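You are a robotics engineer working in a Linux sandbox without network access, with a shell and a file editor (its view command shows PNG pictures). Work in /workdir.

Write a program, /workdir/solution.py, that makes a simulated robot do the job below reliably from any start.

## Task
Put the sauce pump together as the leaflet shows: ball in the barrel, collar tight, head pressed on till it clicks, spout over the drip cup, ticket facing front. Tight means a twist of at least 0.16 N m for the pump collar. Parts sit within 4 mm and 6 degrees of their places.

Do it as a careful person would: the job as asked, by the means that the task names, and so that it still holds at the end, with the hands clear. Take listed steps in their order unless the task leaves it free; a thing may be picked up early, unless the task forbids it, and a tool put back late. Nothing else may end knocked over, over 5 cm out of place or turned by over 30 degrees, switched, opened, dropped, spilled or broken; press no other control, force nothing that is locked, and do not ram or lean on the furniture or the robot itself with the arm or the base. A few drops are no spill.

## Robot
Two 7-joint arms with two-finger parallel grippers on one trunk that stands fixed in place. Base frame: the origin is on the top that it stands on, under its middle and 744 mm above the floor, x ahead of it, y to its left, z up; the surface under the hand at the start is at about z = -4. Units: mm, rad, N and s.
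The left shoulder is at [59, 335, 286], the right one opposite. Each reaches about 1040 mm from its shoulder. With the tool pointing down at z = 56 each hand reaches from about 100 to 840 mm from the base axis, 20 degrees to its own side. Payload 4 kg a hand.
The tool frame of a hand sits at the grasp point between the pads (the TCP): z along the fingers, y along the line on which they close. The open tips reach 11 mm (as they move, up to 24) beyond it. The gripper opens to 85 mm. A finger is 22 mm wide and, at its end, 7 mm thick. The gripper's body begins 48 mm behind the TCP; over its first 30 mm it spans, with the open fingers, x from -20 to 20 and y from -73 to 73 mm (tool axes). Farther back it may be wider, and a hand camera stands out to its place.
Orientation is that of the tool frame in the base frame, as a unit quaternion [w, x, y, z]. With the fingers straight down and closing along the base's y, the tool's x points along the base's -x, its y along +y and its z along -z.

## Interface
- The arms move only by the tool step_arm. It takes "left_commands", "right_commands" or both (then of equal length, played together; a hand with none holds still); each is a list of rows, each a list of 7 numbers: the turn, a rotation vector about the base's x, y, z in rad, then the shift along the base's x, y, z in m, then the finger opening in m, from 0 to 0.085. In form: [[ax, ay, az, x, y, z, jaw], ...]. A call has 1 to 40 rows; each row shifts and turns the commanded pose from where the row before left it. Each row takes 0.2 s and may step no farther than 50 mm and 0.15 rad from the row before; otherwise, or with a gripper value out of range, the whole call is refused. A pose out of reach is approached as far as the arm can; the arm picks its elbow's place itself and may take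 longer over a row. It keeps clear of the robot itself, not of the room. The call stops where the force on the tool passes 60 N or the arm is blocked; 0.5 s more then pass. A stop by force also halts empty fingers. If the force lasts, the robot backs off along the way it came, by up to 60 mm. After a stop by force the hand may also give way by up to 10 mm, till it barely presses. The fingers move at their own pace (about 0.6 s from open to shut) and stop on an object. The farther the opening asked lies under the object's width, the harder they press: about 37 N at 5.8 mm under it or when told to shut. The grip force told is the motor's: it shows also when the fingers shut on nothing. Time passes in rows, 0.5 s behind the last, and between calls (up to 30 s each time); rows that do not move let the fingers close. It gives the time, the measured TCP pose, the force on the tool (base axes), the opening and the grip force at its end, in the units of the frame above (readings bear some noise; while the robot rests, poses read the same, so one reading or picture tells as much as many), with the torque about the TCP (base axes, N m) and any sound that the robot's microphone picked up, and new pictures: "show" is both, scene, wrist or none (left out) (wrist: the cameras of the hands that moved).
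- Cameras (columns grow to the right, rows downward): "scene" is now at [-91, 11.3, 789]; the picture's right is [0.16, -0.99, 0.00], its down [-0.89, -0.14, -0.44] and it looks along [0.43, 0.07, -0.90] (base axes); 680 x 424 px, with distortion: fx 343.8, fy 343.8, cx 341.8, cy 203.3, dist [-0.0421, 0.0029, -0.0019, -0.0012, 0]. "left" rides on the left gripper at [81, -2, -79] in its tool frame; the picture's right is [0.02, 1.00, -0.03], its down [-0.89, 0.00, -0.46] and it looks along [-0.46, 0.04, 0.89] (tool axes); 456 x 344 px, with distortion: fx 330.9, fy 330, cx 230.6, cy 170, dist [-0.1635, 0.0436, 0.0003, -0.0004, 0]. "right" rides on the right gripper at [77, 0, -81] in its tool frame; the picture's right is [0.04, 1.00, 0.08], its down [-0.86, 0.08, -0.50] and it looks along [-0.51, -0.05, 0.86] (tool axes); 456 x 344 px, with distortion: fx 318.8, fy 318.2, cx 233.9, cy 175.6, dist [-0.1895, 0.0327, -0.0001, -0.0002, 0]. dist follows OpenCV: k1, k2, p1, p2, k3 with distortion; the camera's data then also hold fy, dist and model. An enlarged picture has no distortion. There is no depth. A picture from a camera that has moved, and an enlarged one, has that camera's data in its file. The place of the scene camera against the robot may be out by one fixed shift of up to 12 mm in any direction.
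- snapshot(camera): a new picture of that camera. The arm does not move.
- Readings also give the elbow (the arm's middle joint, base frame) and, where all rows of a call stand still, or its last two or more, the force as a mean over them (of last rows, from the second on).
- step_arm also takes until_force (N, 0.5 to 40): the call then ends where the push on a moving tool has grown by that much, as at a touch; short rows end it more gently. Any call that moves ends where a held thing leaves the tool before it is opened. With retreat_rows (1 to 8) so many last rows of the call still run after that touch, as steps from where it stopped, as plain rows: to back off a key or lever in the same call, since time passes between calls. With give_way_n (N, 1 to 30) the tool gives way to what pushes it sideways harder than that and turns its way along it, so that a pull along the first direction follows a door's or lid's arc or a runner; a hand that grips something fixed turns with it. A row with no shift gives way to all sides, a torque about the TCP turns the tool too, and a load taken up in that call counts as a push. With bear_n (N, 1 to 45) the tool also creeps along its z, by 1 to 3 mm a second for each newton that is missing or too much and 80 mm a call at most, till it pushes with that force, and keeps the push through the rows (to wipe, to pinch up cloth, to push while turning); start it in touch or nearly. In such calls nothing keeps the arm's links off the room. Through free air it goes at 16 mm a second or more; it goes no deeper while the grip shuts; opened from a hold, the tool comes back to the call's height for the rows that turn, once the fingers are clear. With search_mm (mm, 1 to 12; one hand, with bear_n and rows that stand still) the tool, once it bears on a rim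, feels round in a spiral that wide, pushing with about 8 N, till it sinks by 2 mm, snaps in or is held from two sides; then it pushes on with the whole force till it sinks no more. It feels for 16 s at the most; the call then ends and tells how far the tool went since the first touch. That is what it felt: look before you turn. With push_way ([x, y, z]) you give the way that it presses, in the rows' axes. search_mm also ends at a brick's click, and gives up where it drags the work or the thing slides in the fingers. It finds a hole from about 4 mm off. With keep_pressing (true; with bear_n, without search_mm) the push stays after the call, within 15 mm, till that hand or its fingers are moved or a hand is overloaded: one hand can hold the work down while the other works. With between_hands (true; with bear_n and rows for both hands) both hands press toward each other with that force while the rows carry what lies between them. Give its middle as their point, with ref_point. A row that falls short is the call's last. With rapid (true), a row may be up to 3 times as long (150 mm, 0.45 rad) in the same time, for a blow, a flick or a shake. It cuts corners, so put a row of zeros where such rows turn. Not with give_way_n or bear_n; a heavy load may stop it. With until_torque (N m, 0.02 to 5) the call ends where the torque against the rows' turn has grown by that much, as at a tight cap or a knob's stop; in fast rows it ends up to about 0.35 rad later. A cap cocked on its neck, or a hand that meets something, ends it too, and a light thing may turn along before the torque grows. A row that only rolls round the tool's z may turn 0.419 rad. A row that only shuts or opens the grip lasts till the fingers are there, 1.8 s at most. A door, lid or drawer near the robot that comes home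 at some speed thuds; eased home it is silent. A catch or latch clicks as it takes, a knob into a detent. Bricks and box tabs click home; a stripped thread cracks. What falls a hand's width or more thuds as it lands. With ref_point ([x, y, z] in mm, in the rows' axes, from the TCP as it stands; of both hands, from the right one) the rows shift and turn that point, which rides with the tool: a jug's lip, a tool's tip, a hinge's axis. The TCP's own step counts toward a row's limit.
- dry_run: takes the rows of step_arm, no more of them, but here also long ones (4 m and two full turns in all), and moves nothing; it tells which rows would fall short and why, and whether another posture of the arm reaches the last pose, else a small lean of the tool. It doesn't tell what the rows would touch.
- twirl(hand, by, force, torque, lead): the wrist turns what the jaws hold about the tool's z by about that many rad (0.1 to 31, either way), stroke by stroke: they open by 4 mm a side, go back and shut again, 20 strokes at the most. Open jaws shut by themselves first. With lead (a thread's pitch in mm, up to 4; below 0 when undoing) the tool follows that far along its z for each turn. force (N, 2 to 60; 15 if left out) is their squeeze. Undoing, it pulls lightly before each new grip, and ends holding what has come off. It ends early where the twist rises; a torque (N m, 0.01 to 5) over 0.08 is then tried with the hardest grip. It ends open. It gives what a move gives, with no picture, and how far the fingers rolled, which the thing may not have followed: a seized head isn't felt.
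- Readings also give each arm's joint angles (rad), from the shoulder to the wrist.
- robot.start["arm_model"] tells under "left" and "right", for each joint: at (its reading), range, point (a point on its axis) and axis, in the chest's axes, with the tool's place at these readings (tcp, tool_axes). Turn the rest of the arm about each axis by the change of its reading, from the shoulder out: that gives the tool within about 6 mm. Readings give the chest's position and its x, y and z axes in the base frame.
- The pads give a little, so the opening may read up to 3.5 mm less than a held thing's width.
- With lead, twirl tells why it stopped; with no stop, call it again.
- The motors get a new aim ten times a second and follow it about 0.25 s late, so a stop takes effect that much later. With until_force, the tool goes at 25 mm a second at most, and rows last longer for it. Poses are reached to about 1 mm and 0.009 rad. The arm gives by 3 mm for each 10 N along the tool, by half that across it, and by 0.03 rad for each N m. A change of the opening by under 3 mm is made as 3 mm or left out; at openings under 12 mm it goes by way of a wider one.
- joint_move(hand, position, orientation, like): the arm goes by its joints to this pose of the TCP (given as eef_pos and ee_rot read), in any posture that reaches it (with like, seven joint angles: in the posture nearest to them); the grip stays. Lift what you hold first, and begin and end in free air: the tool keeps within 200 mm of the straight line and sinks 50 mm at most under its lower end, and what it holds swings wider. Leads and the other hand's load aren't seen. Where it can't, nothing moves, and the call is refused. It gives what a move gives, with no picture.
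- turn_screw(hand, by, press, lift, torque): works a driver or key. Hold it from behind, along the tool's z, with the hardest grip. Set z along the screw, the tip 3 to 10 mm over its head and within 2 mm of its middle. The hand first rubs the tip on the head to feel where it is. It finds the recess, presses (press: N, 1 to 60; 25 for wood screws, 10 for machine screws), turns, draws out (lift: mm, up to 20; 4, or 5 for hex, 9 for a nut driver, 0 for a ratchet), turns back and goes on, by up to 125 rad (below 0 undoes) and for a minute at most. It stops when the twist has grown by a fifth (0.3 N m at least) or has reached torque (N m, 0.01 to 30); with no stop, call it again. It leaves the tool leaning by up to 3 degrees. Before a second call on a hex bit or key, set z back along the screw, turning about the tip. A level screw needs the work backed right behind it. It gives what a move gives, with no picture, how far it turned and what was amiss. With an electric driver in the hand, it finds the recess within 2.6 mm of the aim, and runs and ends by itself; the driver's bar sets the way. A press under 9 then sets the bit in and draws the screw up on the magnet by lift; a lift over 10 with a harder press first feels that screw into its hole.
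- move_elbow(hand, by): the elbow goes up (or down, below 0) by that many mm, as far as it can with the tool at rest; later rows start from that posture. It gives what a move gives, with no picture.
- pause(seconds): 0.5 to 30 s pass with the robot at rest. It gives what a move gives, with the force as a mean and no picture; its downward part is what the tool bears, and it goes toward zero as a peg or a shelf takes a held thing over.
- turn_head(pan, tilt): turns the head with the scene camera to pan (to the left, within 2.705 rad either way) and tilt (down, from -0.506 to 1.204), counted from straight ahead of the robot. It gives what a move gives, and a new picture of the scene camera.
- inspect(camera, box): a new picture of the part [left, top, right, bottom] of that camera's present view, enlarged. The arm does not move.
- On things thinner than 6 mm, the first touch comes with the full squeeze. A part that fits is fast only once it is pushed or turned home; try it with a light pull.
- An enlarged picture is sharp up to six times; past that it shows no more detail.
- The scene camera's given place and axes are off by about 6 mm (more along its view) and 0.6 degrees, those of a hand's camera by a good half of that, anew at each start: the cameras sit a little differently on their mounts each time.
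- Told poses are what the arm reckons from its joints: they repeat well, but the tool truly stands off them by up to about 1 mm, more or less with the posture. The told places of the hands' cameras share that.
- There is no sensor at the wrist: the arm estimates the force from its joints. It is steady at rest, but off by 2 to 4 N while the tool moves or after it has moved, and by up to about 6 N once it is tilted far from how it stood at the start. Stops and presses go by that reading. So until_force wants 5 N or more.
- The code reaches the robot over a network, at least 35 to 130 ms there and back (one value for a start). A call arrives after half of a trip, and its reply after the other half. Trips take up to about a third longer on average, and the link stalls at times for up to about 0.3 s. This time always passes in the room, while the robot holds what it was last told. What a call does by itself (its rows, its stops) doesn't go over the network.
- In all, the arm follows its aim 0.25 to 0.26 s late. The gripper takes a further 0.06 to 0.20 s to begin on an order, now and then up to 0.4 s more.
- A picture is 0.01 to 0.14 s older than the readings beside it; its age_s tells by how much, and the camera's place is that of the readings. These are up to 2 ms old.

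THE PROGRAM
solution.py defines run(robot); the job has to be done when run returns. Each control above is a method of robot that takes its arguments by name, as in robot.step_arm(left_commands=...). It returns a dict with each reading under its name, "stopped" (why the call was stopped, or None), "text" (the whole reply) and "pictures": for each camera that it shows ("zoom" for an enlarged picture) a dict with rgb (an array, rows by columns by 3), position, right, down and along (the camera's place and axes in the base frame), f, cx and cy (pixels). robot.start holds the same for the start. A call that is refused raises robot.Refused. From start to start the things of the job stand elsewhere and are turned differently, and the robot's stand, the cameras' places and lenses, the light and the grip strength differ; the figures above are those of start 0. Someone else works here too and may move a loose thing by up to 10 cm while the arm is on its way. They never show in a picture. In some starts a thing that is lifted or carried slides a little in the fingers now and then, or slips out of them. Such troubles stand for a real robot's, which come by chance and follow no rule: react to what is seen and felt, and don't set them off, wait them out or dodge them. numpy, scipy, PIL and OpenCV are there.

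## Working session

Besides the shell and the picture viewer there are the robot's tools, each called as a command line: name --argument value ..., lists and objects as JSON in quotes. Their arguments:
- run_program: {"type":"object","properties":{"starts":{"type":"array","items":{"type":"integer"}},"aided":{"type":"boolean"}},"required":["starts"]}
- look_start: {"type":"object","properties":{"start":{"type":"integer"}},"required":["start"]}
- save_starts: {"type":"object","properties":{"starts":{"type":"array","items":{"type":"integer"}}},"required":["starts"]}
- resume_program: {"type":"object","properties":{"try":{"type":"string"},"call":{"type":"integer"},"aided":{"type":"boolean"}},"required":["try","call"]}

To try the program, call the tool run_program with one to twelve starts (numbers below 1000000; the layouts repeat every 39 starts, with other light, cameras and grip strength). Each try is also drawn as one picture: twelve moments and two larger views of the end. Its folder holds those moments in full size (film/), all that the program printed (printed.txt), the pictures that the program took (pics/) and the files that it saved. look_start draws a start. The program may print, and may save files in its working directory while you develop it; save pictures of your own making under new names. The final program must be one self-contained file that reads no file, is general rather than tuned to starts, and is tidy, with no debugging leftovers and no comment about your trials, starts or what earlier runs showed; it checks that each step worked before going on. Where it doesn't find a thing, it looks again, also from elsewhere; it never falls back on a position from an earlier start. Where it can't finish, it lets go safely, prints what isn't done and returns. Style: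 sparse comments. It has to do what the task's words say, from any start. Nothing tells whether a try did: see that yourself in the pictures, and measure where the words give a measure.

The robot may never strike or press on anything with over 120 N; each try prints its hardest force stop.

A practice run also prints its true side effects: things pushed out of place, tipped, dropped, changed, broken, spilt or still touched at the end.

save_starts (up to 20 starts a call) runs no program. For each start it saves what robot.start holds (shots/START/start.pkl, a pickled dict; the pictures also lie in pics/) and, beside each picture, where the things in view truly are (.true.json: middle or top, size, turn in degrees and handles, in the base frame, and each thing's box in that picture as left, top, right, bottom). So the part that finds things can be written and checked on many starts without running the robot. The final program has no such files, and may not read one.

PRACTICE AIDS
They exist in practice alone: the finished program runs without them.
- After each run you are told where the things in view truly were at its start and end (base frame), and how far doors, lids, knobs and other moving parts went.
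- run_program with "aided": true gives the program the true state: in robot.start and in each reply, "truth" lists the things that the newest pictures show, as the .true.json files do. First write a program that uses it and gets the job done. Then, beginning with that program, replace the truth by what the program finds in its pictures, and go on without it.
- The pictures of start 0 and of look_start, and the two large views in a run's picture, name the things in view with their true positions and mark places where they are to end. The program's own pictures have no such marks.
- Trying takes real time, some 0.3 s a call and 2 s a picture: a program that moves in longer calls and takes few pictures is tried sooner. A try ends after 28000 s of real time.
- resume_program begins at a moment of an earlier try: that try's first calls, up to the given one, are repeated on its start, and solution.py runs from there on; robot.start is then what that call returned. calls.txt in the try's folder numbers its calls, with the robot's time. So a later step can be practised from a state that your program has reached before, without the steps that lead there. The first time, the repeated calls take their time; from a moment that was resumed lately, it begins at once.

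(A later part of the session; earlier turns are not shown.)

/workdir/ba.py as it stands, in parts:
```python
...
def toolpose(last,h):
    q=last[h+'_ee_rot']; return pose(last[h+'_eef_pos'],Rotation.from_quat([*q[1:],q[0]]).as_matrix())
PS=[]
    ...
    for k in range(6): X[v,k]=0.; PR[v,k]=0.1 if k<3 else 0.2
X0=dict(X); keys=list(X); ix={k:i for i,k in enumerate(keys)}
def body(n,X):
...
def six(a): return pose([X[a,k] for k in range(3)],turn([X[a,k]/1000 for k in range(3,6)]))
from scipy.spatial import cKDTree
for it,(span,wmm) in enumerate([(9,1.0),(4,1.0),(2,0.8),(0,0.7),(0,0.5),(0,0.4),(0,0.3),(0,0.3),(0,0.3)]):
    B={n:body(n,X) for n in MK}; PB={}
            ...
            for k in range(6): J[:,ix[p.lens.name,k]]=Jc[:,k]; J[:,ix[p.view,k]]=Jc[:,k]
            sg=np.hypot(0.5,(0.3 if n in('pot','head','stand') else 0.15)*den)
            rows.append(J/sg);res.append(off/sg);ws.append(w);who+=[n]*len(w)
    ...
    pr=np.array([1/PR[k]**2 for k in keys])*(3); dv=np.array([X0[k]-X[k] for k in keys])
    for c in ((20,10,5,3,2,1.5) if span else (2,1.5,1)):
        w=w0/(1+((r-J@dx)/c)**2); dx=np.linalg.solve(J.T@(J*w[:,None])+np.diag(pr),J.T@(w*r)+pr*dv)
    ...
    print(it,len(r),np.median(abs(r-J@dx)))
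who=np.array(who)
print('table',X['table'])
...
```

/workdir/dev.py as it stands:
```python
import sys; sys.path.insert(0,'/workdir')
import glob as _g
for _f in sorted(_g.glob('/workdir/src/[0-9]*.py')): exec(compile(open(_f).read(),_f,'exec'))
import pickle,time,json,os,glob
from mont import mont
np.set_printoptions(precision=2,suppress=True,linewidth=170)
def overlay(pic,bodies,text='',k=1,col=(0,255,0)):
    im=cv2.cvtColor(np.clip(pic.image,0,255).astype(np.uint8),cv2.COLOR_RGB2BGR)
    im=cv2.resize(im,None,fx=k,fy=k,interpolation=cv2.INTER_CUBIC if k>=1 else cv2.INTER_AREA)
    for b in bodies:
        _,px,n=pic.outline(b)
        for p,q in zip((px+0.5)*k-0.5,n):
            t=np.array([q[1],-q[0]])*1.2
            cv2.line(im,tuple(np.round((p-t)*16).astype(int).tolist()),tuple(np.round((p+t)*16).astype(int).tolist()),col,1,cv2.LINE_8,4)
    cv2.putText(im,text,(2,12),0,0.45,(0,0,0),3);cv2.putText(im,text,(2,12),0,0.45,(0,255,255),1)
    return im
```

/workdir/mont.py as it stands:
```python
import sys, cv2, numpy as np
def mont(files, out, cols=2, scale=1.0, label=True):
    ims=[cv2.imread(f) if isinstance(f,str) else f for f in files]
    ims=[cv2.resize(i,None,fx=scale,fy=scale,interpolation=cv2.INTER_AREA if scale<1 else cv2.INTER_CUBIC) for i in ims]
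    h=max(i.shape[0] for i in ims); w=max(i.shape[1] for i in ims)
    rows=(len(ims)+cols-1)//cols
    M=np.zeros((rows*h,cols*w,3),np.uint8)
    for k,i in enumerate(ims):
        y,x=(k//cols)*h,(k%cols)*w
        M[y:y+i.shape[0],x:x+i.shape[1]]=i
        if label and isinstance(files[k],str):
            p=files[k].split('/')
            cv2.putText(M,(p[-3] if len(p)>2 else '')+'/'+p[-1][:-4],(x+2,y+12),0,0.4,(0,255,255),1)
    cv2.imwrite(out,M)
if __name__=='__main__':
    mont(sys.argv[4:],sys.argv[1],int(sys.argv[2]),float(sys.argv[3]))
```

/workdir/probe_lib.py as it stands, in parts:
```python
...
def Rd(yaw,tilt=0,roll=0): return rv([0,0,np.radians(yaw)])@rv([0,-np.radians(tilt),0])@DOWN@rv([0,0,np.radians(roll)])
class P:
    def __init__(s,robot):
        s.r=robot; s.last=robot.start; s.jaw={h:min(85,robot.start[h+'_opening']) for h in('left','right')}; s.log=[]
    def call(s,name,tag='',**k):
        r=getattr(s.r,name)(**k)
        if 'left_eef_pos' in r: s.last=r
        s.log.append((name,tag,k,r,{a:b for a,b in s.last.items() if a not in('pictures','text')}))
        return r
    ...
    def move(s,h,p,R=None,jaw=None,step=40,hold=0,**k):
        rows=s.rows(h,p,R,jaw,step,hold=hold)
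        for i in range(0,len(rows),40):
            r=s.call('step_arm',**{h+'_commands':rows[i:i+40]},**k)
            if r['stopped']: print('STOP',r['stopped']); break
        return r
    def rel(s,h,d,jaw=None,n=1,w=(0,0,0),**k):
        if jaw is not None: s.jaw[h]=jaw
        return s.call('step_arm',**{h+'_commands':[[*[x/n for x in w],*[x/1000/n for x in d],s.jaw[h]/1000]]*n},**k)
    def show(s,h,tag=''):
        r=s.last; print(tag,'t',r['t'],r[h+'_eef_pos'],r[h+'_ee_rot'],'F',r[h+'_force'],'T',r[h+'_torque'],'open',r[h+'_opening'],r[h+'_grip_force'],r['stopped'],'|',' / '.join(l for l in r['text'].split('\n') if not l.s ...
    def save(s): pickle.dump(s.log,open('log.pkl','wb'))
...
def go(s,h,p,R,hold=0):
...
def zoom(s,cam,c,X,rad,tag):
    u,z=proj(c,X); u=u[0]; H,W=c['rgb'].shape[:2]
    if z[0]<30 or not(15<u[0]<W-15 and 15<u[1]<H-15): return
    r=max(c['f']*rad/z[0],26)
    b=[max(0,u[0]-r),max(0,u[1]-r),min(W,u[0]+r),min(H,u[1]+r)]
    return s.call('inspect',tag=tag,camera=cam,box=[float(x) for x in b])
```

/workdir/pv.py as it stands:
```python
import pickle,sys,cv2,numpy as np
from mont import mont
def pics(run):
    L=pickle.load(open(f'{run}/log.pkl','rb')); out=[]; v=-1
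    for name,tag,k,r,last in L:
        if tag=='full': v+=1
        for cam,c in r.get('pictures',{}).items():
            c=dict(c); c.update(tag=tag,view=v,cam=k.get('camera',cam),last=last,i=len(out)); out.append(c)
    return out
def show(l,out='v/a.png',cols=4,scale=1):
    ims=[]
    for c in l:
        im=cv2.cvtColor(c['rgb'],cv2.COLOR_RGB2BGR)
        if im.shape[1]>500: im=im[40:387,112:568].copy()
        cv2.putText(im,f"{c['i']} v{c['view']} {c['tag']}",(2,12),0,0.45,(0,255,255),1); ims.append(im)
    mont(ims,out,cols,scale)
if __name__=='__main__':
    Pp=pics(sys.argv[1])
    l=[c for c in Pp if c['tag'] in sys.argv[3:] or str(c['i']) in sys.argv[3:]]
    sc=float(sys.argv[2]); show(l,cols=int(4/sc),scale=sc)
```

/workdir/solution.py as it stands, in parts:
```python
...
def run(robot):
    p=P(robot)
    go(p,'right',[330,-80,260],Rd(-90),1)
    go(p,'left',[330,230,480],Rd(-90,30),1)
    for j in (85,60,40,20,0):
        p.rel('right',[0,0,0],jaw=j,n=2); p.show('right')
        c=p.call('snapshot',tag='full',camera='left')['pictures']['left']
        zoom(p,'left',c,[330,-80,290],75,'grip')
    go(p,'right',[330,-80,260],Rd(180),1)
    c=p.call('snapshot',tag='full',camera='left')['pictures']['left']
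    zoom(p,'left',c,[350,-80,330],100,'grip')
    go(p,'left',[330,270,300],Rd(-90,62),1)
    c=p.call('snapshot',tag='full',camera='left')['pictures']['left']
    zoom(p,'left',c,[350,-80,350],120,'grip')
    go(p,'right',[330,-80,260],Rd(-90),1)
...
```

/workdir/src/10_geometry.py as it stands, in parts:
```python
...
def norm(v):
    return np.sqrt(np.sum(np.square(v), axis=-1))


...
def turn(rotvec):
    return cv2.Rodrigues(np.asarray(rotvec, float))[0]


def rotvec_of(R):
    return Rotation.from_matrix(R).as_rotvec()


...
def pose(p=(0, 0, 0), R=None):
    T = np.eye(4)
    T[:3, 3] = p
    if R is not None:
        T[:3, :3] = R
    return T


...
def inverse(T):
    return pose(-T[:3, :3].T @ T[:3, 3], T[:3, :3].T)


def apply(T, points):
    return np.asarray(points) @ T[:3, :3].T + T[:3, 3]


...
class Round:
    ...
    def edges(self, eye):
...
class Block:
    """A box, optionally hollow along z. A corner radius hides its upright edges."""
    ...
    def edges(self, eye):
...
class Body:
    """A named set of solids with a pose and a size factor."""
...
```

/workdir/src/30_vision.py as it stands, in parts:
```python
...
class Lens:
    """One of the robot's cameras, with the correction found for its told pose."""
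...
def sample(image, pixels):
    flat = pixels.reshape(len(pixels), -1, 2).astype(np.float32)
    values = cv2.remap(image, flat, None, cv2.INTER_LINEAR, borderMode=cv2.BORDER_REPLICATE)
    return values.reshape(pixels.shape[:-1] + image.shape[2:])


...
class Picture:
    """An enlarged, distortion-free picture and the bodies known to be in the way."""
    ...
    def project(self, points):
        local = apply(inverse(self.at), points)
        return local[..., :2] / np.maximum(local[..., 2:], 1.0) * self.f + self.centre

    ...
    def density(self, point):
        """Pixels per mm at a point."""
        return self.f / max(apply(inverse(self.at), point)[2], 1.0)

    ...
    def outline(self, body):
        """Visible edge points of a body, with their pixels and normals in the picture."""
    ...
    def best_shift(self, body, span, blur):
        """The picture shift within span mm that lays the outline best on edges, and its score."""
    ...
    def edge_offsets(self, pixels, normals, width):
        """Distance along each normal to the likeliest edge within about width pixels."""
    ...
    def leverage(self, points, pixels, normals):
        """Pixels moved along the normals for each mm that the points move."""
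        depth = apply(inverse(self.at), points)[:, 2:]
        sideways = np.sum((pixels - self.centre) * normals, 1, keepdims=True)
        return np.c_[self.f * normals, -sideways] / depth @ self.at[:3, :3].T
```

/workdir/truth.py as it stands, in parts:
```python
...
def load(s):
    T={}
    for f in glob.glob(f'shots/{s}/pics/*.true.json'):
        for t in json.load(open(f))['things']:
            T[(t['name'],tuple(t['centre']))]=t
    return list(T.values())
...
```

run_program --starts '[0]'

```text
start 0: the program ran to its end; ended at 51 s after 84 calls; force stops 0; side effects: none; picture: runs/006_start0/film.png
truly, at the start (base frame, mm): square sauce pot middle [421.0, 352.0, 45.0], turned -25.0 degrees; sauce pot lid middle [225.0, 323.0, 10.0], turned -176.0 degrees; pump barrel middle [436.0, -41.0, 64.0], turned -121.0 degrees; valve ball middle [370.0, -92.0, 8.0], turned 73.0 degrees; pump spring middle [150.0, 214.0, 13.0], turned -60.0 degrees; pump plunger middle [396.0, -234.0, 29.0], turned -157.0 degrees; drip cup middle [205.0, -68.0, 8.0], turned -104.0 degrees; oyster sauce ticket middle [314.0, 524.0, 23.0], turned 71.0 degrees; pump collar middle [106.0, 84.0, 11.0], turned -159.0 degrees; pump head middle [284.0, -221.0, 9.0], turned -71.0 degrees; tasting cups carton middle [714.0, 575.0, 92.0], turned -100.0 degrees; ticket rest middle [314.0, 524.0, 3.0], turned -109.0 degrees; draining board middle [376.0, -82.0, 17.0], turned -90.0 degrees; leaflet middle [600.0, 99.0, 132.0], turned -100.0 degrees; child shirts carton middle [613.0, 958.0, 91.0], turned -97.0 degrees
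truly, at the end (base frame, mm): square sauce pot middle [421.0, 352.0, 45.0], turned -25.0 degrees; sauce pot lid middle [225.0, 323.0, 10.0], turned -176.0 degrees; pump barrel middle [436.0, -41.0, 64.0], turned -121.0 degrees; valve ball middle [370.0, -92.0, 8.0], turned 73.0 degrees; pump spring middle [150.0, 214.0, 13.0], turned -60.0 degrees; pump plunger middle [396.0, -234.0, 29.0], turned -157.0 degrees; drip cup middle [205.0, -68.0, 8.0], turned -104.0 degrees; oyster sauce ticket middle [314.0, 524.0, 23.0], turned 71.0 degrees; pump collar middle [106.0, 84.0, 11.0], turned -159.0 degrees; pump head middle [284.0, -221.0, 9.0], turned -71.0 degrees; tasting cups carton middle [571.0, -336.0, 92.0], turned -62.0 degrees; ticket rest middle [314.0, 524.0, 3.0], turned -109.0 degrees; tasting cups carton middle [714.0, 575.0, 92.0], turned -100.0 degrees
 t 7.9 [330.2, -79.8, 260.2] [0.0, 0.706, 0.708, -0.003] F [-0.5, 0.1, -0.1] T [-0.04, 0.01, 0.11] open 85.1 0.0 None | 
 t 9.3 [330.2, -79.8, 260.2] [0.0, 0.706, 0.708, -0.003] F [-0.2, 0.2, 0.0] T [-0.06, 0.06, 0.11] open 60.0 0.1 None | 
 t 10.8 [330.2, -79.8, 260.2] [0.0, 0.706, 0.708, -0.003] F [-0.4, 0.3, 0.1] T [-0.07, 0.03, 0.11] open 40.1 0.2 None | 
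 t 12.2 [330.2, -79.8, 260.2] [0.0, 0.706, 0.708, -0.003] F [-0.5, 0.2, -0.2] T [-0.07, 0.01, 0.11] open 19.9 0.1 None | 
 t 13.5 [330.2, -79.8, 260.2] [0.0, 0.706, 0.708, -0.003] F [-0.5, 0.2, 0.1] T [-0.06, 0.01, 0.11] open 0.0 28.0 None | 
 t 23.0 [330.2, -79.8, 260.1] [0.001, 0.707, 0.707, 0.0] F [0.0, 1.5, -1.0] T [-0.21, 0.1, 0.0] open 0.0 27.7 None | 
 t 24.2 [330.3, -79.9, 260.1] [0.001, 0.707, 0.707, 0.0] F [0.0, 1.4, -1.0] T [-0.2, 0.11, 0.01] open 40.1 0.2 None | 
 t 25.6 [330.2, -79.9, 260.0] [0.001, 0.707, 0.707, 0.0] F [0.0, 1.5, -1.1] T [-0.21, 0.1, 0.01] open 85.1 0.2 None | 
 t 41.6 [399.8, 450.8, 330.9] [-0.003, 1.0, 0.0, -0.001] F [0.1, -0.1, 0.6] T [0.04, -0.16, 0.07] open 85.1 0.0 None | 
 t 42.9 [399.8, 450.8, 330.8] [-0.003, 1.0, 0.0, -0.001] F [0.0, 0.0, 0.7] T [0.03, -0.19, 0.07] open 60.4 0.0 None | 
 t 44.2 [399.8, 450.8, 330.8] [-0.003, 1.0, 0.0, -0.001] F [-0.1, -0.1, 0.7] T [0.05, -0.19, 0.08] open 40.5 0.1 None | 
 t 45.7 [399.8, 450.8, 330.8] [-0.003, 1.0, 0.0, -0.001] F [0.0, -0.2, 0.7] T [0.05, -0.18, 0.08] open 20.3 0.1 None | 
 t 46.8 [329.5, -399.3, 329.7] [-0.003, 1.0, -0.001, 0.0] F [0.3, 0.8, -0.4] T [-0.14, 0.2, 0.06] open 85.1 0.2 None | 
 t 48.3 [329.5, -399.3, 329.7] [-0.003, 1.0, -0.001, 0.0] F [0.2, 0.8, -0.5] T [-0.14, 0.18, 0.06] open 60.0 0.1 None | 
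 t 49.8 [329.5, -399.3, 329.7] [-0.003, 1.0, -0.001, 0.0] F [0.1, 0.8, -0.5] T [-0.14, 0.17, 0.06] open 40.1 0.1 None | 
 t 51.2 [329.5, -399.3, 329.7] [-0.003, 1.0, -0.001, 0.0] F [0.0, 0.8, -0.4] T [-0.13, 0.16, 0.06] open 19.9 0.0 None |
```

```bash
cd /workdir; cat > t2.py <<'EOF'
from dev import *
import pv
X=pickle.load(open('ba0.pkl','rb'))
raw=pv.pics('runs/006_start0')
lens={c['cam']:Lens(c['cam'],c) for c in raw if c['tag']=='full'}
for a in lens: lens[a].fix=pose([X[a,k] for k in range(3)],turn([X[a,k]/1000 for k in range(3,6)]))
def toolpose(last,h):
    q=last[h+'_ee_rot']; return pose(last[h+'_eef_pos'],Rotation.from_quat([*q[1:],q[0]]).as_matrix())
def plane(p,T,ax,r0,r1,k=2.2,g=20):
    a=np.arange(r0[0],r0[1],1/k); b=np.arange(r1[0],r1[1],1/k); A,B=np.meshgrid(a,b)
    P=np.zeros(A.shape+(3,)); P[...,ax]=A; P[...,2]=B
    im=cv2.cvtColor((255*(sample(p.image,p.project(apply(T,P)))/255)**0.6).astype(np.uint8),cv2.COLOR_RGB2BGR); o=im.copy()
    for v in range(-300,300,g):
        cv2.line(o,(int((v-r0[0])*k),0),(int((v-r0[0])*k),2000),(0,255,0)); cv2.line(o,(0,int((v-r1[0])*k)),(2000,int((v-r1[0])*k)),(0,255,0))
    im=cv2.addWeighted(im,.7,o,.3,0)
    for v in range(-300,300,g):
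        cv2.putText(im,str(v),(int((v-r0[0])*k)-8,10),0,0.35,(0,0,255)); cv2.putText(im,str(v),(0,int((v-r1[0])*k)+4),0,0.35,(0,0,255))
    return im
if __name__=='__main__':
    G=[c for c in raw if c['tag']=='grip']; ims=[]
    for c,ax in zip(G[6:],(0,1,1,1)):
        ims.append(plane(Picture(c,lens['left']),toolpose(c['last'],'right'),ax,(-90,117),(-200,35)))
    ims+=[cv2.cvtColor(c['rgb'],cv2.COLOR_RGB2BGR) for c in raw if c['tag']=='mast']
    ims+=[cv2.cvtColor(c['rgb'],cv2.COLOR_RGB2BGR) for c in raw if c['tag']=='finger'][::3]
    mont(ims,'v/a.png',4)
EOF
python3 t2.py
```

```text
(no output)
```

View /workdir/v/a.png

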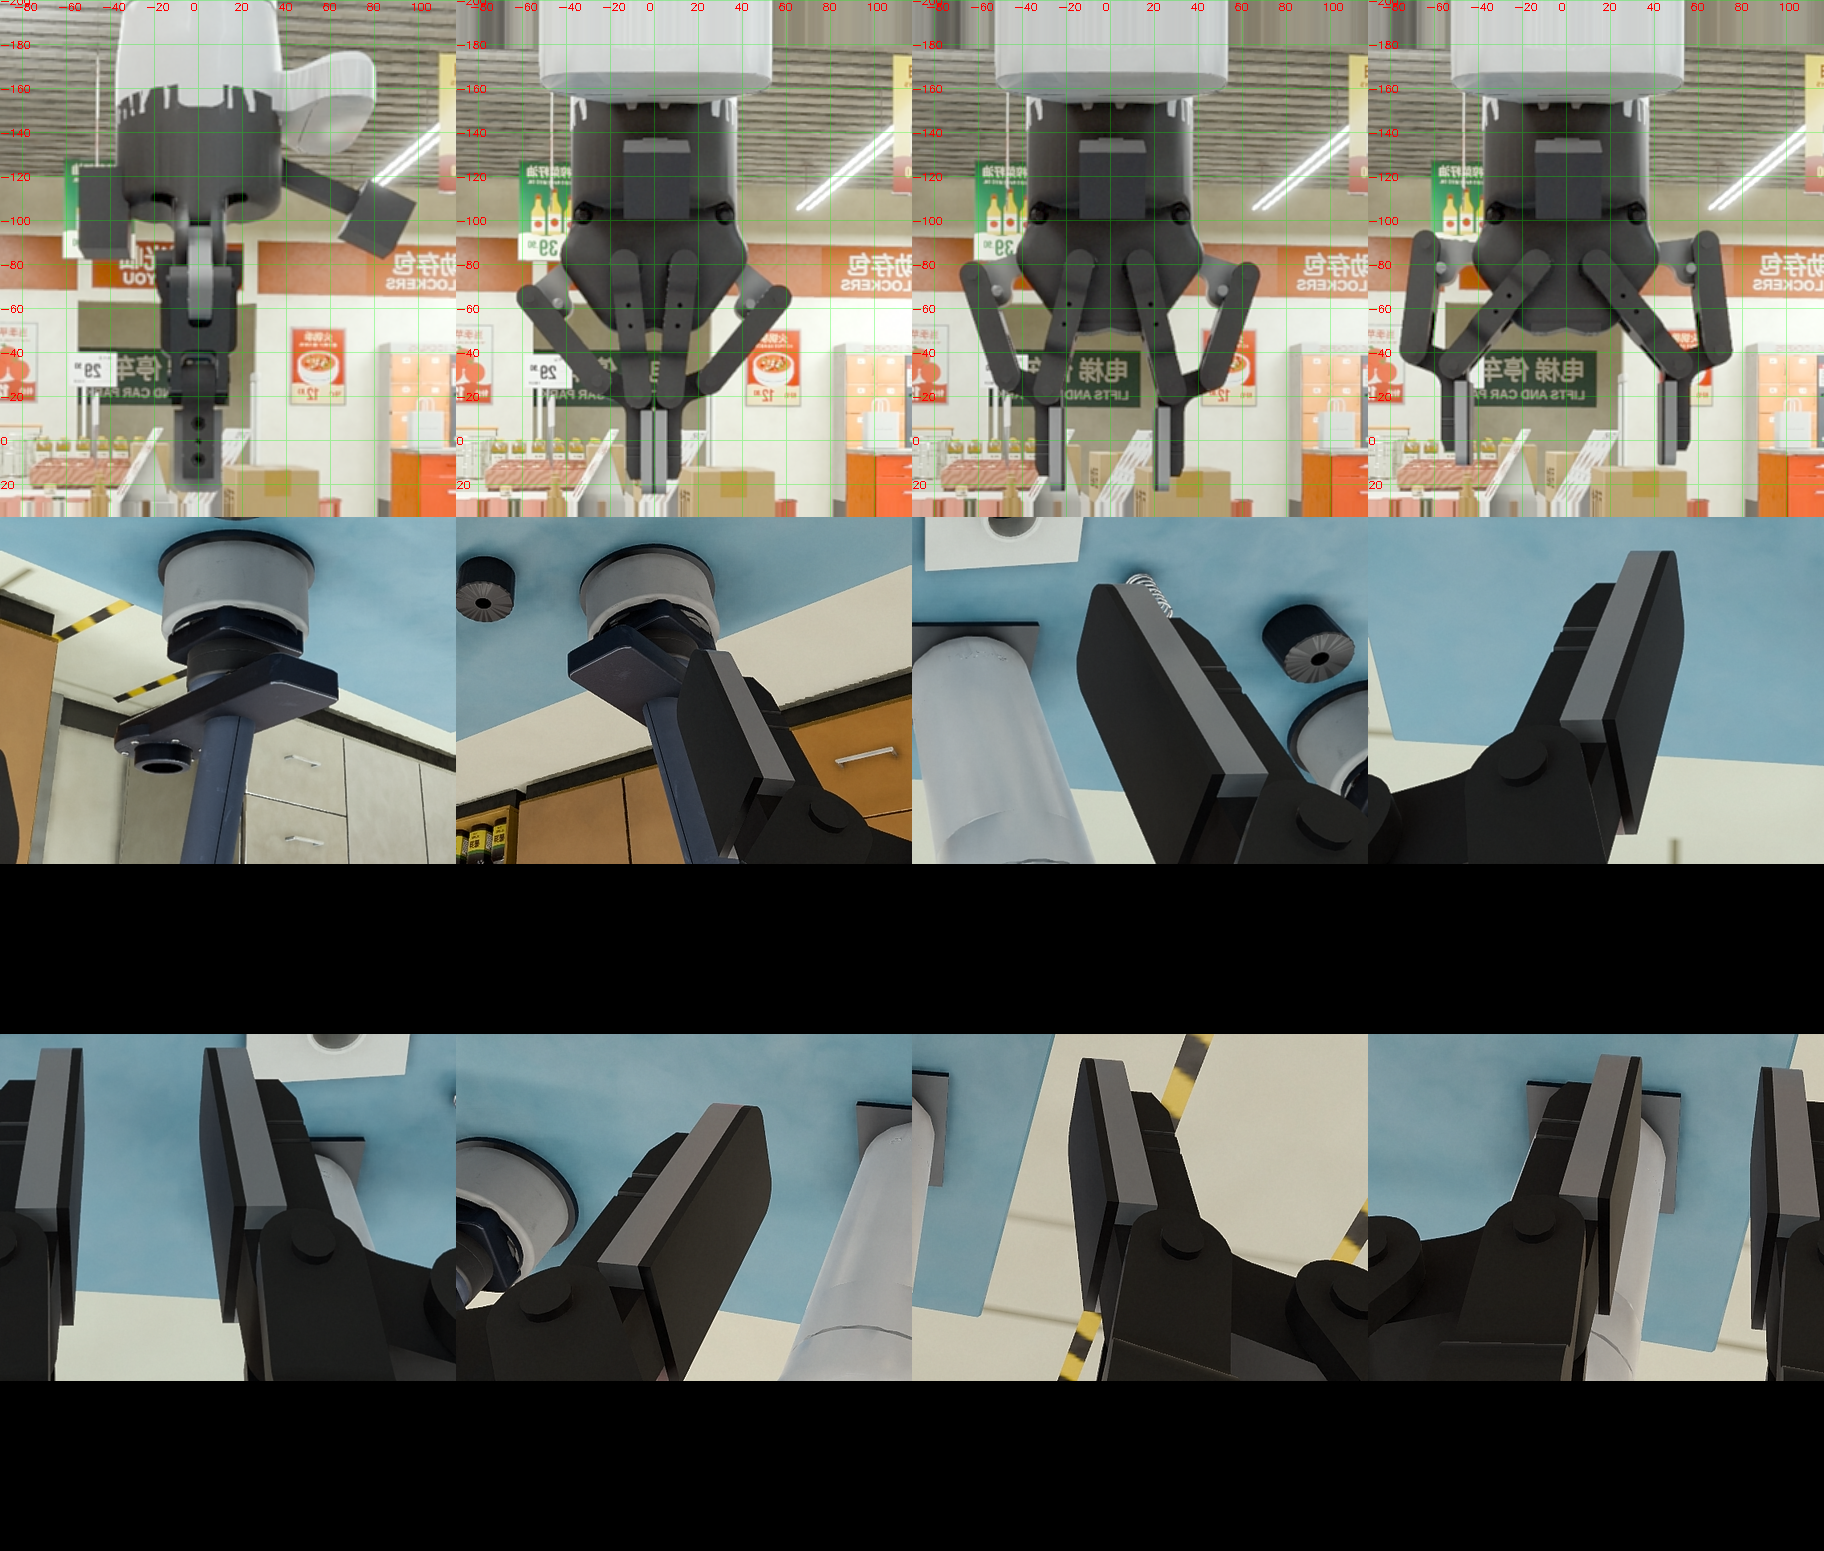

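```bash
cd /workdir; cat > t3.py <<'EOF'
from t2 import *
from scipy.spatial import cKDTree
F=[c for c in raw if c['tag']=='finger']
def fingers(d,j):
    tip=d['t0']+np.sqrt(57.3**2-(j/2-d['dy'])**2)-57.3
    S=[]
    for s in(1,-1):
        y=j/2+d['g']
        S+=[Block('black',(-d['w'],d['w']),(s*y,s*(y+d['a'])),(tip-d['L'],tip-5),rims=(0,)),Block('steel',(d['x0'],d['w']),(s*(y+d['a']),s*(y+d['b'])),(tip-d['L'],tip-5),rims=(0,)),
            Block('black',(-14.5,14.5),(s*(y+2),s*(y+31)),(tip-60,tip-38.5),rims=()),Block('black',(-7,7),(s*(y+2),s*(y+13)),(tip-40,tip-6),rims=())]
    return S
d=dict(t0=24,dy=5.3,g=0,w=11,a=1.5,b=6.5,L=37.5,x0=5)
PS=[]
for c in F:
    p=Picture(c,lens[c['cam']]); p.T=toolpose(c['last'],c['cam']); p.j=c['last'][c['cam']+'_opening']; PS.append(p)
ba={a:lens[a].fix.copy() for a in lens}
keys=['t0','dy','g','w','a','b','L']
for it,(span,wmm) in enumerate([(2,.6),(1,.5),(0,.4),(0,.3),(0,.2),(0,.2),(0,.15),(0,.15),(0,.15)]):
    rows=[];res=[];ws=[]
    for p in PS:
        b=Body('f',fingers(d,p.j),p.T); pts,px,nr=p.outline(b); sh,sc=p.best_shift(b,span,0.3); den=p.density(p.T[:3,3])
        off,w=p.edge_offsets(px+sh,nr,max(1,wmm*den)); off+=nr@sh; g=p.leverage(pts,px,nr); J=np.zeros((len(pts),len(keys)+12))
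        allp=b.edges(p.eye)[0]; idx=cKDTree(allp).query(pts)[1]
        for i,k in enumerate(keys):
            e=Body('f',fingers({**d,k:d[k]+1e-5},p.j),p.T).edges(p.eye)[0]
            if len(e)==len(allp): J[:,i]=np.sum(g*(e[idx]-pts),1)/1e-5
        o=len(keys)+6*(p.lens.name=='right'); J[:,o:o+6]=-np.c_[g@p.at[:3,:3],np.cross(pts-p.eye,g)@p.at[:3,:3]/1000]
        rows.append(J);res.append(off);ws.append(w)
    J=np.vstack(rows);r=np.concatenate(res);w0=np.concatenate(ws); dx=np.zeros(J.shape[1])
    pr=np.r_[np.ones(len(keys)),np.ones(12)*(1e8 if it<6 else 0.01)]
    for c in (10,5,3,2,1):
        w=w0/(1+((r-J@dx)/c)**2); dx=np.linalg.solve(J.T@(J*w[:,None])+np.diag(pr),J.T@(w*r))
    for i,k in enumerate(keys): d[k]+=dx[i]
    for a,o in(('left',len(keys)),('right',len(keys)+6)): lens[a].fix=lens[a].fix@pose(dx[o:o+3],turn(dx[o+3:o+6]/1000))
    print(it,len(r),np.median(abs(r-J@dx)).round(2),{k:round(float(v),2) for k,v in d.items()})
for a in lens:
    D=inverse(ba[a])@lens[a].fix; print(a,D[:3,3],rotvec_of(D[:3,:3])*1000)
mont([overlay(p,[Body('f',fingers(d,p.j),p.T)],'',1.3) for p in PS[::3]],'v/a.png',3)
EOF
python3 t3.py
```

```text
0 2121 0.57 {'t0': 24.11, 'dy': 5.67, 'g': -0.05, 'w': 10.91, 'a': 1.57, 'b': 6.6, 'L': 37.39, 'x0': 5.0}
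1 2064 0.57 {'t0': 24.1, 'dy': 5.7, 'g': -0.05, 'w': 10.91, 'a': 1.57, 'b': 6.6, 'L': 37.4, 'x0': 5.0}
2 2063 0.58 {'t0': 24.1, 'dy': 5.69, 'g': -0.05, 'w': 10.91, 'a': 1.57, 'b': 6.6, 'L': 37.4, 'x0': 5.0}
3 2063 0.58 {'t0': 24.1, 'dy': 5.69, 'g': -0.05, 'w': 10.91, 'a': 1.57, 'b': 6.6, 'L': 37.4, 'x0': 5.0}
4 2063 0.58 {'t0': 24.1, 'dy': 5.69, 'g': -0.05, 'w': 10.91, 'a': 1.57, 'b': 6.6, 'L': 37.4, 'x0': 5.0}
5 2063 0.58 {'t0': 24.1, 'dy': 5.7, 'g': -0.05, 'w': 10.91, 'a': 1.57, 'b': 6.6, 'L': 37.4, 'x0': 5.0}
6 2063 0.24 {'t0': 24.09, 'dy': 5.65, 'g': 0.01, 'w': 10.98, 'a': 1.57, 'b': 6.61, 'L': 37.41, 'x0': 5.0}
7 2062 0.22 {'t0': 24.08, 'dy': 5.64, 'g': 0.02, 'w': 10.98, 'a': 1.57, 'b': 6.61, 'L': 37.42, 'x0': 5.0}
8 2062 0.22 {'t0': 24.06, 'dy': 5.64, 'g': 0.02, 'w': 10.98, 'a': 1.57, 'b': 6.61, 'L': 37.44, 'x0': 5.0}
left [-0.01  0.69 -0.6 ] [ 6.06 -0.56 -0.62]
right [-0.03 -0.41 -0.19] [-1.59 -1.01 -2.15]
```

View /workdir/v/a.png

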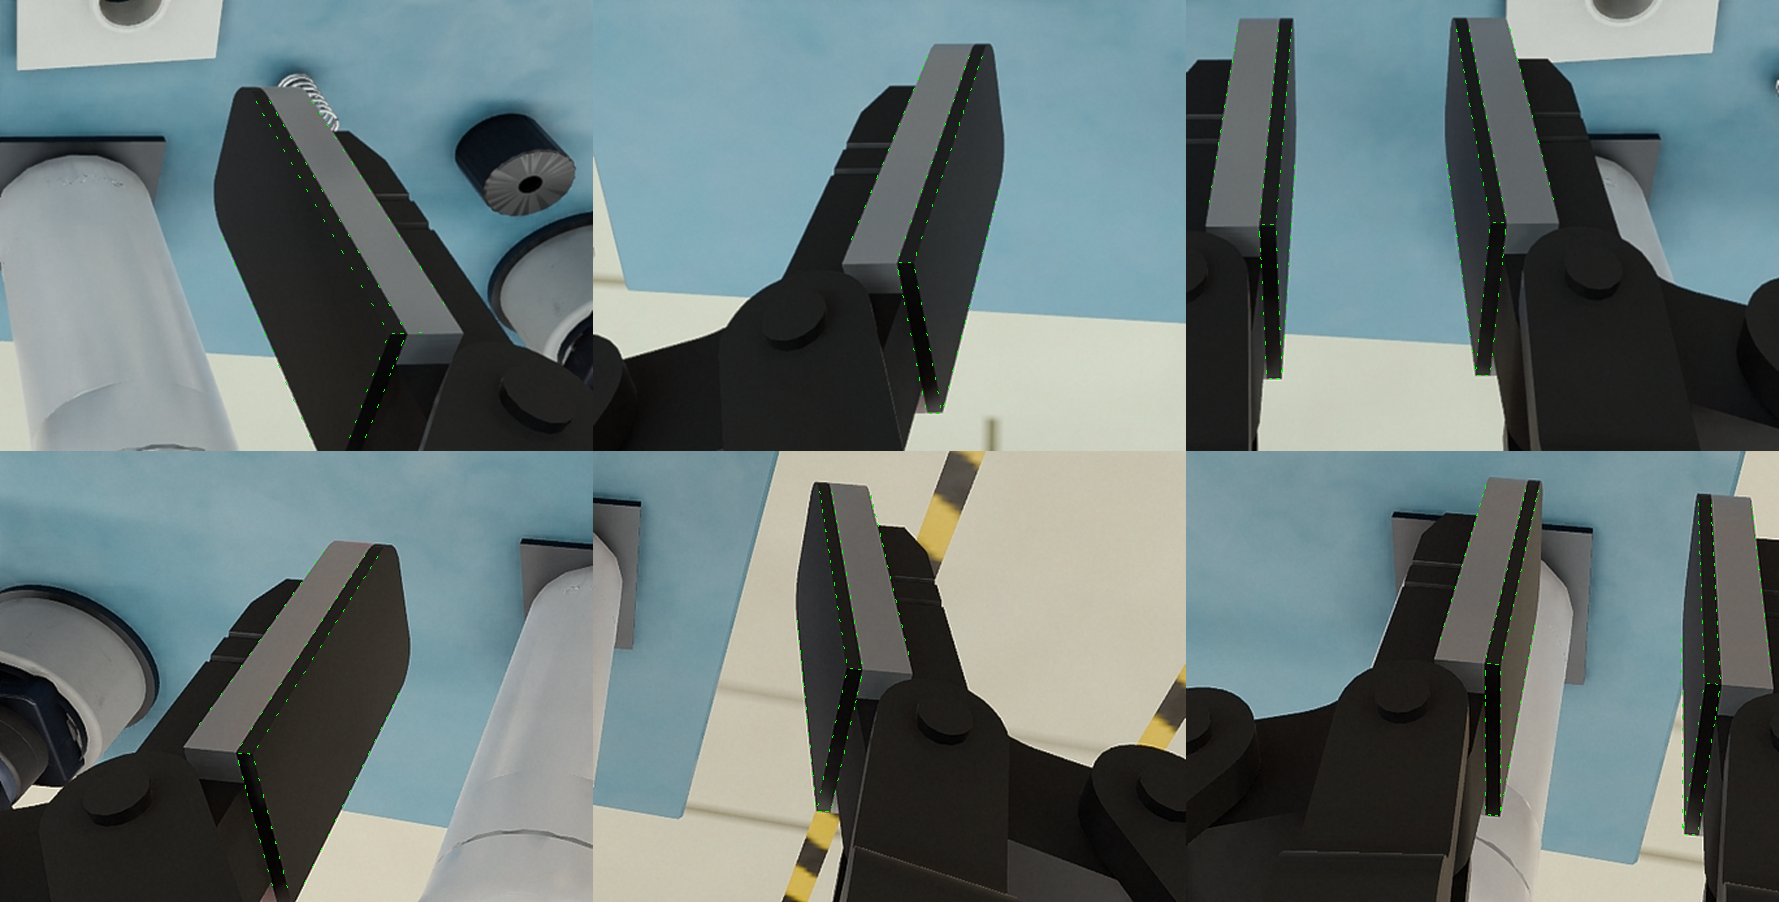

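```bash
cd /workdir; python3 - <<'EOF'
s=open('ba.py').read()
s=s.replace("X0=dict(X);","""for c in lens: X[c,'f']=0.;PR[c,'f']=20;X[c,'k']=0.;PR[c,'k']=20
X['cx']=X['cy']=0.;PR['cx']=PR['cy']=1
X0=dict(X); X.update(pickle.load(open('ba0.pkl','rb')));""")
s=s.replace("[(9,1.0),(4,1.0),(2,0.8),(0,0.7),(0,0.5),(0,0.4),(0,0.3),(0,0.3),(0,0.3)]","[(0,0.4)]")
s=s.replace("            sg=np.hypot","            q=px-p.centre; J[:,ix[p.lens.name,'f']]=np.sum(q*nr,1)/1000; J[:,ix[p.lens.name,'k']]=np.sum(q*nr,1)*np.sum(q*q,1)/p.f**2/1000; J[:,ix['cx']]=nr[:,0];J[:,ix['cy']]=nr[:,1]\n            sg=np.hypot")
s=s.replace("from scipy.spatial import cKDTree","""from scipy.spatial import cKDTree
for c in lens: lens[c].fix=six(c)
for p in PS: p.told=p.told0@six(p.view)""")
s=s[:s.index("who=np.array(who)")]+"""
for c in lens: print(c,np.array([X[c,k] for k in range(6)]),X[c,'f'],X[c,'k'])
print(X['cx'],X['cy'],X['table'])
"""
s=s.replace("(2,1.5,1))","(2,1.5,1,1,1,1,1))")
open('ba2.py','w').write(s)
EOF
python3 ba2.py
```

```text
0 27314 0.46653740997129567
right [ 0.33  0.51 -8.58 -1.59  3.21 -0.75] -0.24972836619609015 0.48830591801391304
scene [-5.7  -4.69 -8.87 -0.13  5.89  0.84] -2.5540268616214257 3.1745281455981345
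left [-2.52  0.36 -2.72 -4.57 -0.85 -3.67] -0.7920368282457183 0.42962416129408304
0.03645391365136508 0.09026855541225706 -3.3602338736231667
```

```bash
cd /workdir; cat >> probe_lib.py <<'EOF'
def tip(j): return 24.05+np.sqrt(57.3**2-(j/2-5.6)**2)-57.3
def settle(p,h,pos,R,tol=0.3):
    for i in range(6):
        p0,R0=p.pose(h); d=np.array(pos)-p0
        if np.linalg.norm(d[:2])<tol: break
        p.rel(h,[float(x) for x in d*0.8],w=[float(x) for x in Rot.from_matrix(R@R0.T).as_rotvec()*0.6])
    print('  settle',i,d.round(2))
def look(p,cam,X,r,tag):
    c=p.call('snapshot',tag='full',camera=cam)['pictures'][cam]; zoom(p,cam,c,X,r,tag)
SC=np.array([369.23,166.05]); SY=-5.84; TZ=-3.4
def pick(p,h,xy,ztip,w,yaw,shut=0,zs=260,extra=16):
    R=Rd(yaw); z=ztip+tip(w); p.jaw[h]=w+extra
    go(p,h,[*xy,zs],R); p.move(h,[*xy,z+30],R); settle(p,h,[*xy,z+30],R,0.5); p.move(h,[*xy,z],R,step=10); settle(p,h,[*xy,z],R)
    p.rel(h,[0,0,0],jaw=shut,n=3); p.show(h,'gripped')
    p.move(h,[*xy,z+30],R,step=10); p.move(h,[*xy,zs],R); p.show(h,'lifted')
def put(p,h,xy,ztip,w,yaw,mouth,tag,zs=260,extra=12,other=None,release=True):
    R=Rd(yaw); z=ztip+tip(w)
    go(p,h,[*xy,zs],R); p.move(h,[*xy,z+mouth+15],R)
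    look(p,h,[*xy,ztip+mouth/2],max(40,mouth*0.6),tag)
    if other: look(p,other,[*xy,ztip+mouth/2],70 if tag in('pot','lid','barrel') else 42,tag)
    p.move(h,[*xy,z+mouth+2],R); settle(p,h,[*xy,z+mouth+2],R)
    p.move(h,[*xy,z-(4 if mouth else 0)],R,step=5,until_force=6); p.show(h,tag+' down, expected z %.1f'%z)
    if release:
        p.rel(h,[0,0,0],jaw=w+extra,n=2); p.show(h,'released'); p.move(h,[*xy,z+60],R,step=15); look(p,h,[*xy,ztip-10],35,tag)
        if other: look(p,other,[*xy,ztip],70 if tag in('pot','lid') else 42,tag)
        p.move(h,[*xy,zs],R)
EOF
cat probe_lib.py > solution.py; cat >> solution.py <<'EOF'
def run(robot):
    p=P(robot)
    try:
        L,Rr='left','right'
        go(p,Rr,[300,-130,200],Rd(78,52))
        lv=lambda a:np.array([np.cos(np.radians(a)),np.sin(np.radians(a))])
        pick(p,L,np.array([420.3,351.6])+47.4*lv(-24.7+90),TZ+98.5-20,3,180-24.7)
        put(p,L,SC+47.4*lv(SY+90),TZ+4.9+98.5-20,3,180+SY,74,'pot',other=Rr)
        lz=TZ+4.9+98.5-5.8
        pick(p,L,[224.8,322.9],TZ+11,38,-175.6+180-90+360-90,zs=330)
        put(p,L,SC,lz+11,38,180+SY,7,'lid',other=Rr)
        go(p,L,[330,440,230],Rd(-85,50))
        bz=lz+27.2-112.1
        pick(p,Rr,[435.66,-41.24],TZ+4.6+117,29.3,180,zs=330)
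        put(p,Rr,SC,bz+117,29.3,-130,113,'barrel',other=L,zs=330)
        top=bz+127.1
        pick(p,Rr,[369.3,-91.6],TZ+4.6+2,12.7,180)
        put(p,Rr,SC,top+2,12.7,-130,0,'ball',other=L,extra=6)
        pick(p,Rr,[149.8,214.2],TZ+34-9,21,-90)
        put(p,Rr,SC,top+6,21,-130,21,'spring',other=L,extra=6)
        pick(p,Rr,[395.9,-233.8],TZ+38,11.2,180)
        put(p,Rr,SC,top+6,11.2,-130,32,'plunger',other=L,extra=8)
    finally: p.save()
EOF
```

```text
(no output)
```

run_program --starts '[0]'

```text
start 0: the program crashed; ended at 50 s after 37 calls; force stops 0; side effects: none; picture: runs/007_start0/film.png
truly, at the start (base frame, mm): square sauce pot middle [421.0, 352.0, 45.0], turned -25.0 degrees; sauce pot lid middle [225.0, 323.0, 10.0], turned -176.0 degrees; pump barrel middle [436.0, -41.0, 64.0], turned -121.0 degrees; valve ball middle [370.0, -92.0, 8.0], turned 73.0 degrees; pump spring middle [150.0, 214.0, 13.0], turned -60.0 degrees; pump plunger middle [396.0, -234.0, 29.0], turned -157.0 degrees; drip cup middle [205.0, -68.0, 8.0], turned -104.0 degrees; oyster sauce ticket middle [314.0, 524.0, 23.0], turned 71.0 degrees; pump collar middle [106.0, 84.0, 11.0], turned -159.0 degrees; pump head middle [284.0, -221.0, 9.0], turned -71.0 degrees; tasting cups carton middle [714.0, 575.0, 92.0], turned -100.0 degrees; ticket rest middle [314.0, 524.0, 3.0], turned -109.0 degrees; draining board middle [376.0, -82.0, 17.0], turned -90.0 degrees; leaflet middle [600.0, 99.0, 132.0], turned -100.0 degrees; child shirts carton middle [613.0, 958.0, 91.0], turned -97.0 degrees
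truly, at the end (base frame, mm): square sauce pot middle [370.0, 166.0, 51.0], turned -6.0 degrees; sauce pot lid middle [225.0, 323.0, 10.0], turned -176.0 degrees; pump barrel middle [436.0, -41.0, 64.0], turned -121.0 degrees; pump spring middle [150.0, 214.0, 13.0], turned -60.0 degrees; drip cup middle [205.0, -68.0, 8.0], turned -104.0 degrees; oyster sauce ticket middle [314.0, 524.0, 23.0], turned 71.0 degrees; pump collar middle [106.0, 84.0, 11.0], turned -159.0 degrees; pump head middle [284.0, -221.0, 9.0], turned -71.0 degrees; draining board middle [376.0, -82.0, 17.0], turned -90.0 degrees; ticket rest middle [314.0, 524.0, 3.0], turned -109.0 degrees; tasting cups carton middle [571.0, -336.0, 92.0], turned -62.0 degrees; leaflet middle [600.0, 99.0, 132.0], turned -100.0 degrees
-0.216, -0.002] F [-1.6, 0.0, 0.7] T [0.06, -0.41, 0.01] open 2.9 32.1 None | 
lifted t 27.8 [440.0, 394.8, 260.7] [0.001, 0.977, -0.211, 0.002] F [0.2, -0.2, -1.7] T [0.31, -0.12, 0.09] open 2.9 31.8 None | 
  settle 5 [ 0.65  0.5  -0.1 ]
STOP stopped in row 16 (left hand): the force on the tool changed by as much as was asked; the commanded pose now lies on the row's line, as far along as the tool got
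pot down, expected z 103.9 t 41.5 [373.9, 213.1, 105.3] [0.002, 0.999, -0.053, 0.004] F [-0.6, 0.7, -1.1] T [0.14, -0.16, 0.19] open 2.9 32.1 stopped in row 16 (left hand): the force on the tool changed by as much as was asked; the commanded pose now lies on the row's line, as far along as the tool got | stopped in row 16 (left hand): the force on the tool changed by as much as was asked; the commanded pose now lies on the row's line, as far along as the tool got
released t 42.7 [374.0, 213.1, 105.3] [0.002, 0.999, -0.053, 0.004] F [-0.7, 0.6, -0.1] T [0.02, -0.16, 0.16] open 14.8 0.1 None | 
Traceback (most recent call last):
  File "solution.py", line 110, in run
    pick(p,L,[224.8,322.9],TZ+11,38,-175.6+180-90+360-90,zs=330)
    ~~~~^^^^^^^^^^^^^^^^^^^^^^^^^^^^^^^^^^^^^^^^^^^^^^^^^^^^^^^^
  File "solution.py", line 87, in pick
    go(p,h,[*xy,zs],R); p.move(h,[*xy,z+30],R); settle(p,h,[*xy,z+30],R,0.5); p.move(h,[*xy,z],R,step=10); settle(p,h,[*xy,z],R)
                                                ~~~~~~^^^^^^^^^^^^^^^^^^^^^^
  File "solution.py", line 80, in settle
    p.rel(h,[float(x) for x in d*0.8],w=[float(x) for x in Rot.from_matrix(R@R0.T).as_rotvec()*0.6])
    ~~~~~^^^^^^^^^^^^^^^^^^^^^^^^^^^^^^^^^^^^^^^^^^^^^^^^^^^^^^^^^^^^^^^^^^^^^^^^^^^^^^^^^^^^^^^^^^^
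  File "solution.py", line 32, in rel
    return s.call('step_arm',**{h+'_commands':[[*[x/n for x in w],*[x/1000/n for x in d],s.jaw[h]/1000]]*n},**k)
           ~~~~~~^^^^^^^^^^^^^^^^^^^^^^^^^^^^^^^^^^^^^^^^^^^^^^^^^^^^^^^^^^^^^^^^^^^^^^^^^^^^^^^^^^^^^^^^^^^^^^^
  File "solution.py", line 13, in call
    r=getattr(s.r,name)(**k)
Refused: row 1 steps farther than a row can; nothing moved
```

```bash
cd /workdir; D=$(ls -d runs/* | tail -1); head -32 $D/printed.txt; python3 pv.py $D 0.8 pot lid barrel ball spring plunger
```

```text
  settle 1 [0.31 0.16 0.  ]
  settle 1 [ 0.11  0.16 -0.3 ]
gripped t 25.2 [439.9, 394.8, 99.2] [0.0, 0.976, -0.216, -0.002] F [-1.6, 0.0, 0.7] T [0.06, -0.41, 0.01] open 2.9 32.1 None | 
lifted t 27.8 [440.0, 394.8, 260.7] [0.001, 0.977, -0.211, 0.002] F [0.2, -0.2, -1.7] T [0.31, -0.12, 0.09] open 2.9 31.8 None | 
  settle 5 [ 0.65  0.5  -0.1 ]
STOP stopped in row 16 (left hand): the force on the tool changed by as much as was asked; the commanded pose now lies on the row's line, as far along as the tool got
pot down, expected z 103.9 t 41.5 [373.9, 213.1, 105.3] [0.002, 0.999, -0.053, 0.004] F [-0.6, 0.7, -1.1] T [0.14, -0.16, 0.19] open 2.9 32.1 stopped in row 16 (left hand): the force on the tool changed by as much as was asked; the commanded pose now lies on the row's line, as far along as the tool got | stopped in row 16 (left hand): the force on the tool changed by as much as was asked; the commanded pose now lies on the row's line, as far along as the tool got
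released t 42.7 [374.0, 213.1, 105.3] [0.002, 0.999, -0.053, 0.004] F [-0.7, 0.6, -0.1] T [0.02, -0.16, 0.16] open 14.8 0.1 None | 
Traceback (most recent call last):
  File "solution.py", line 110, in run
    pick(p,L,[224.8,322.9],TZ+11,38,-175.6+180-90+360-90,zs=330)
    ~~~~^^^^^^^^^^^^^^^^^^^^^^^^^^^^^^^^^^^^^^^^^^^^^^^^^^^^^^^^
  File "solution.py", line 87, in pick
    go(p,h,[*xy,zs],R); p.move(h,[*xy,z+30],R); settle(p,h,[*xy,z+30],R,0.5); p.move(h,[*xy,z],R,step=10); settle(p,h,[*xy,z],R)
                                                ~~~~~~^^^^^^^^^^^^^^^^^^^^^^
  File "solution.py", line 80, in settle
    p.rel(h,[float(x) for x in d*0.8],w=[float(x) for x in Rot.from_matrix(R@R0.T).as_rotvec()*0.6])
    ~~~~~^^^^^^^^^^^^^^^^^^^^^^^^^^^^^^^^^^^^^^^^^^^^^^^^^^^^^^^^^^^^^^^^^^^^^^^^^^^^^^^^^^^^^^^^^^^
  File "solution.py", line 32, in rel
    return s.call('step_arm',**{h+'_commands':[[*[x/n for x in w],*[x/1000/n for x in d],s.jaw[h]/1000]]*n},**k)
           ~~~~~~^^^^^^^^^^^^^^^^^^^^^^^^^^^^^^^^^^^^^^^^^^^^^^^^^^^^^^^^^^^^^^^^^^^^^^^^^^^^^^^^^^^^^^^^^^^^^^^
  File "solution.py", line 13, in call
    r=getattr(s.r,name)(**k)
```

View /workdir/v/a.png

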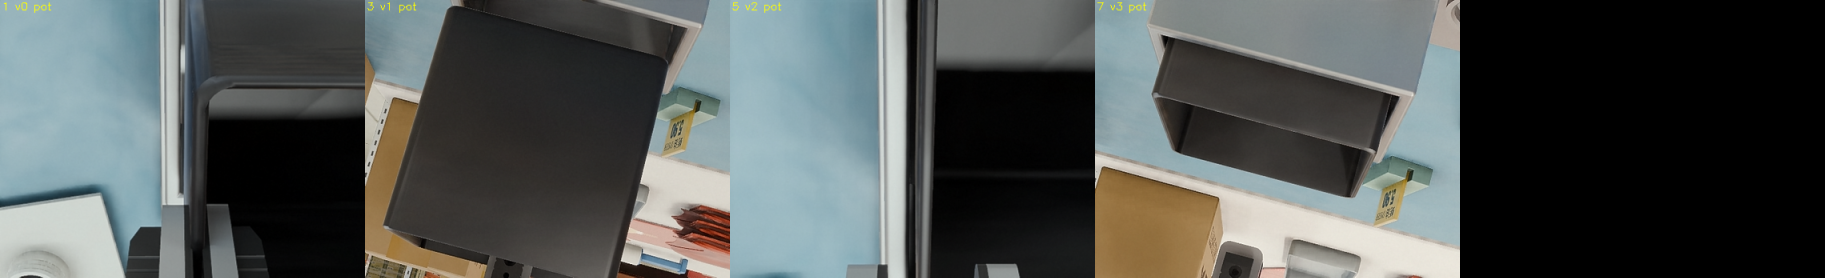

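```bash
cd /workdir; python3 - <<'EOF'
s=open('solution.py').read()
s=s.replace("""        pick(p,L,[224.8,322.9],TZ+11,38,-175.6+180-90+360-90,zs=330)
        put(p,L,SC,lz+11,38,180+SY,7,'lid',other=Rr)
        go(p,L,[330,440,230],Rd(-85,50))
""","""        go(p,L,[430,540,330],Rd(-130))
        go(p,Rr,[330,-130,300],Rd(180))
        pick(p,Rr,[224.8,322.9],TZ+11,38,-175.6+90,zs=200)
        put(p,Rr,SC,lz+11,38,-90+SY,7,'lid',other=L,zs=200)
        go(p,L,[400,400,230],Rd(-85,50))
""")
s=s.replace("pick(p,Rr,[149.8,214.2],TZ+34-9,21,-90)","pick(p,Rr,[149.8,214.2],TZ+34-9,21,-140)")
s=s.replace("print('STOP',r['stopped']); break","break").replace("r[h+'_grip_force'],r['stopped'],'|'","r[h+'_grip_force'],'|'")
open('solution.py','w').write(s)
open('probe_lib.py','w').write(s[:s.index('def run(')])
EOF
```

```text
(no output)
```

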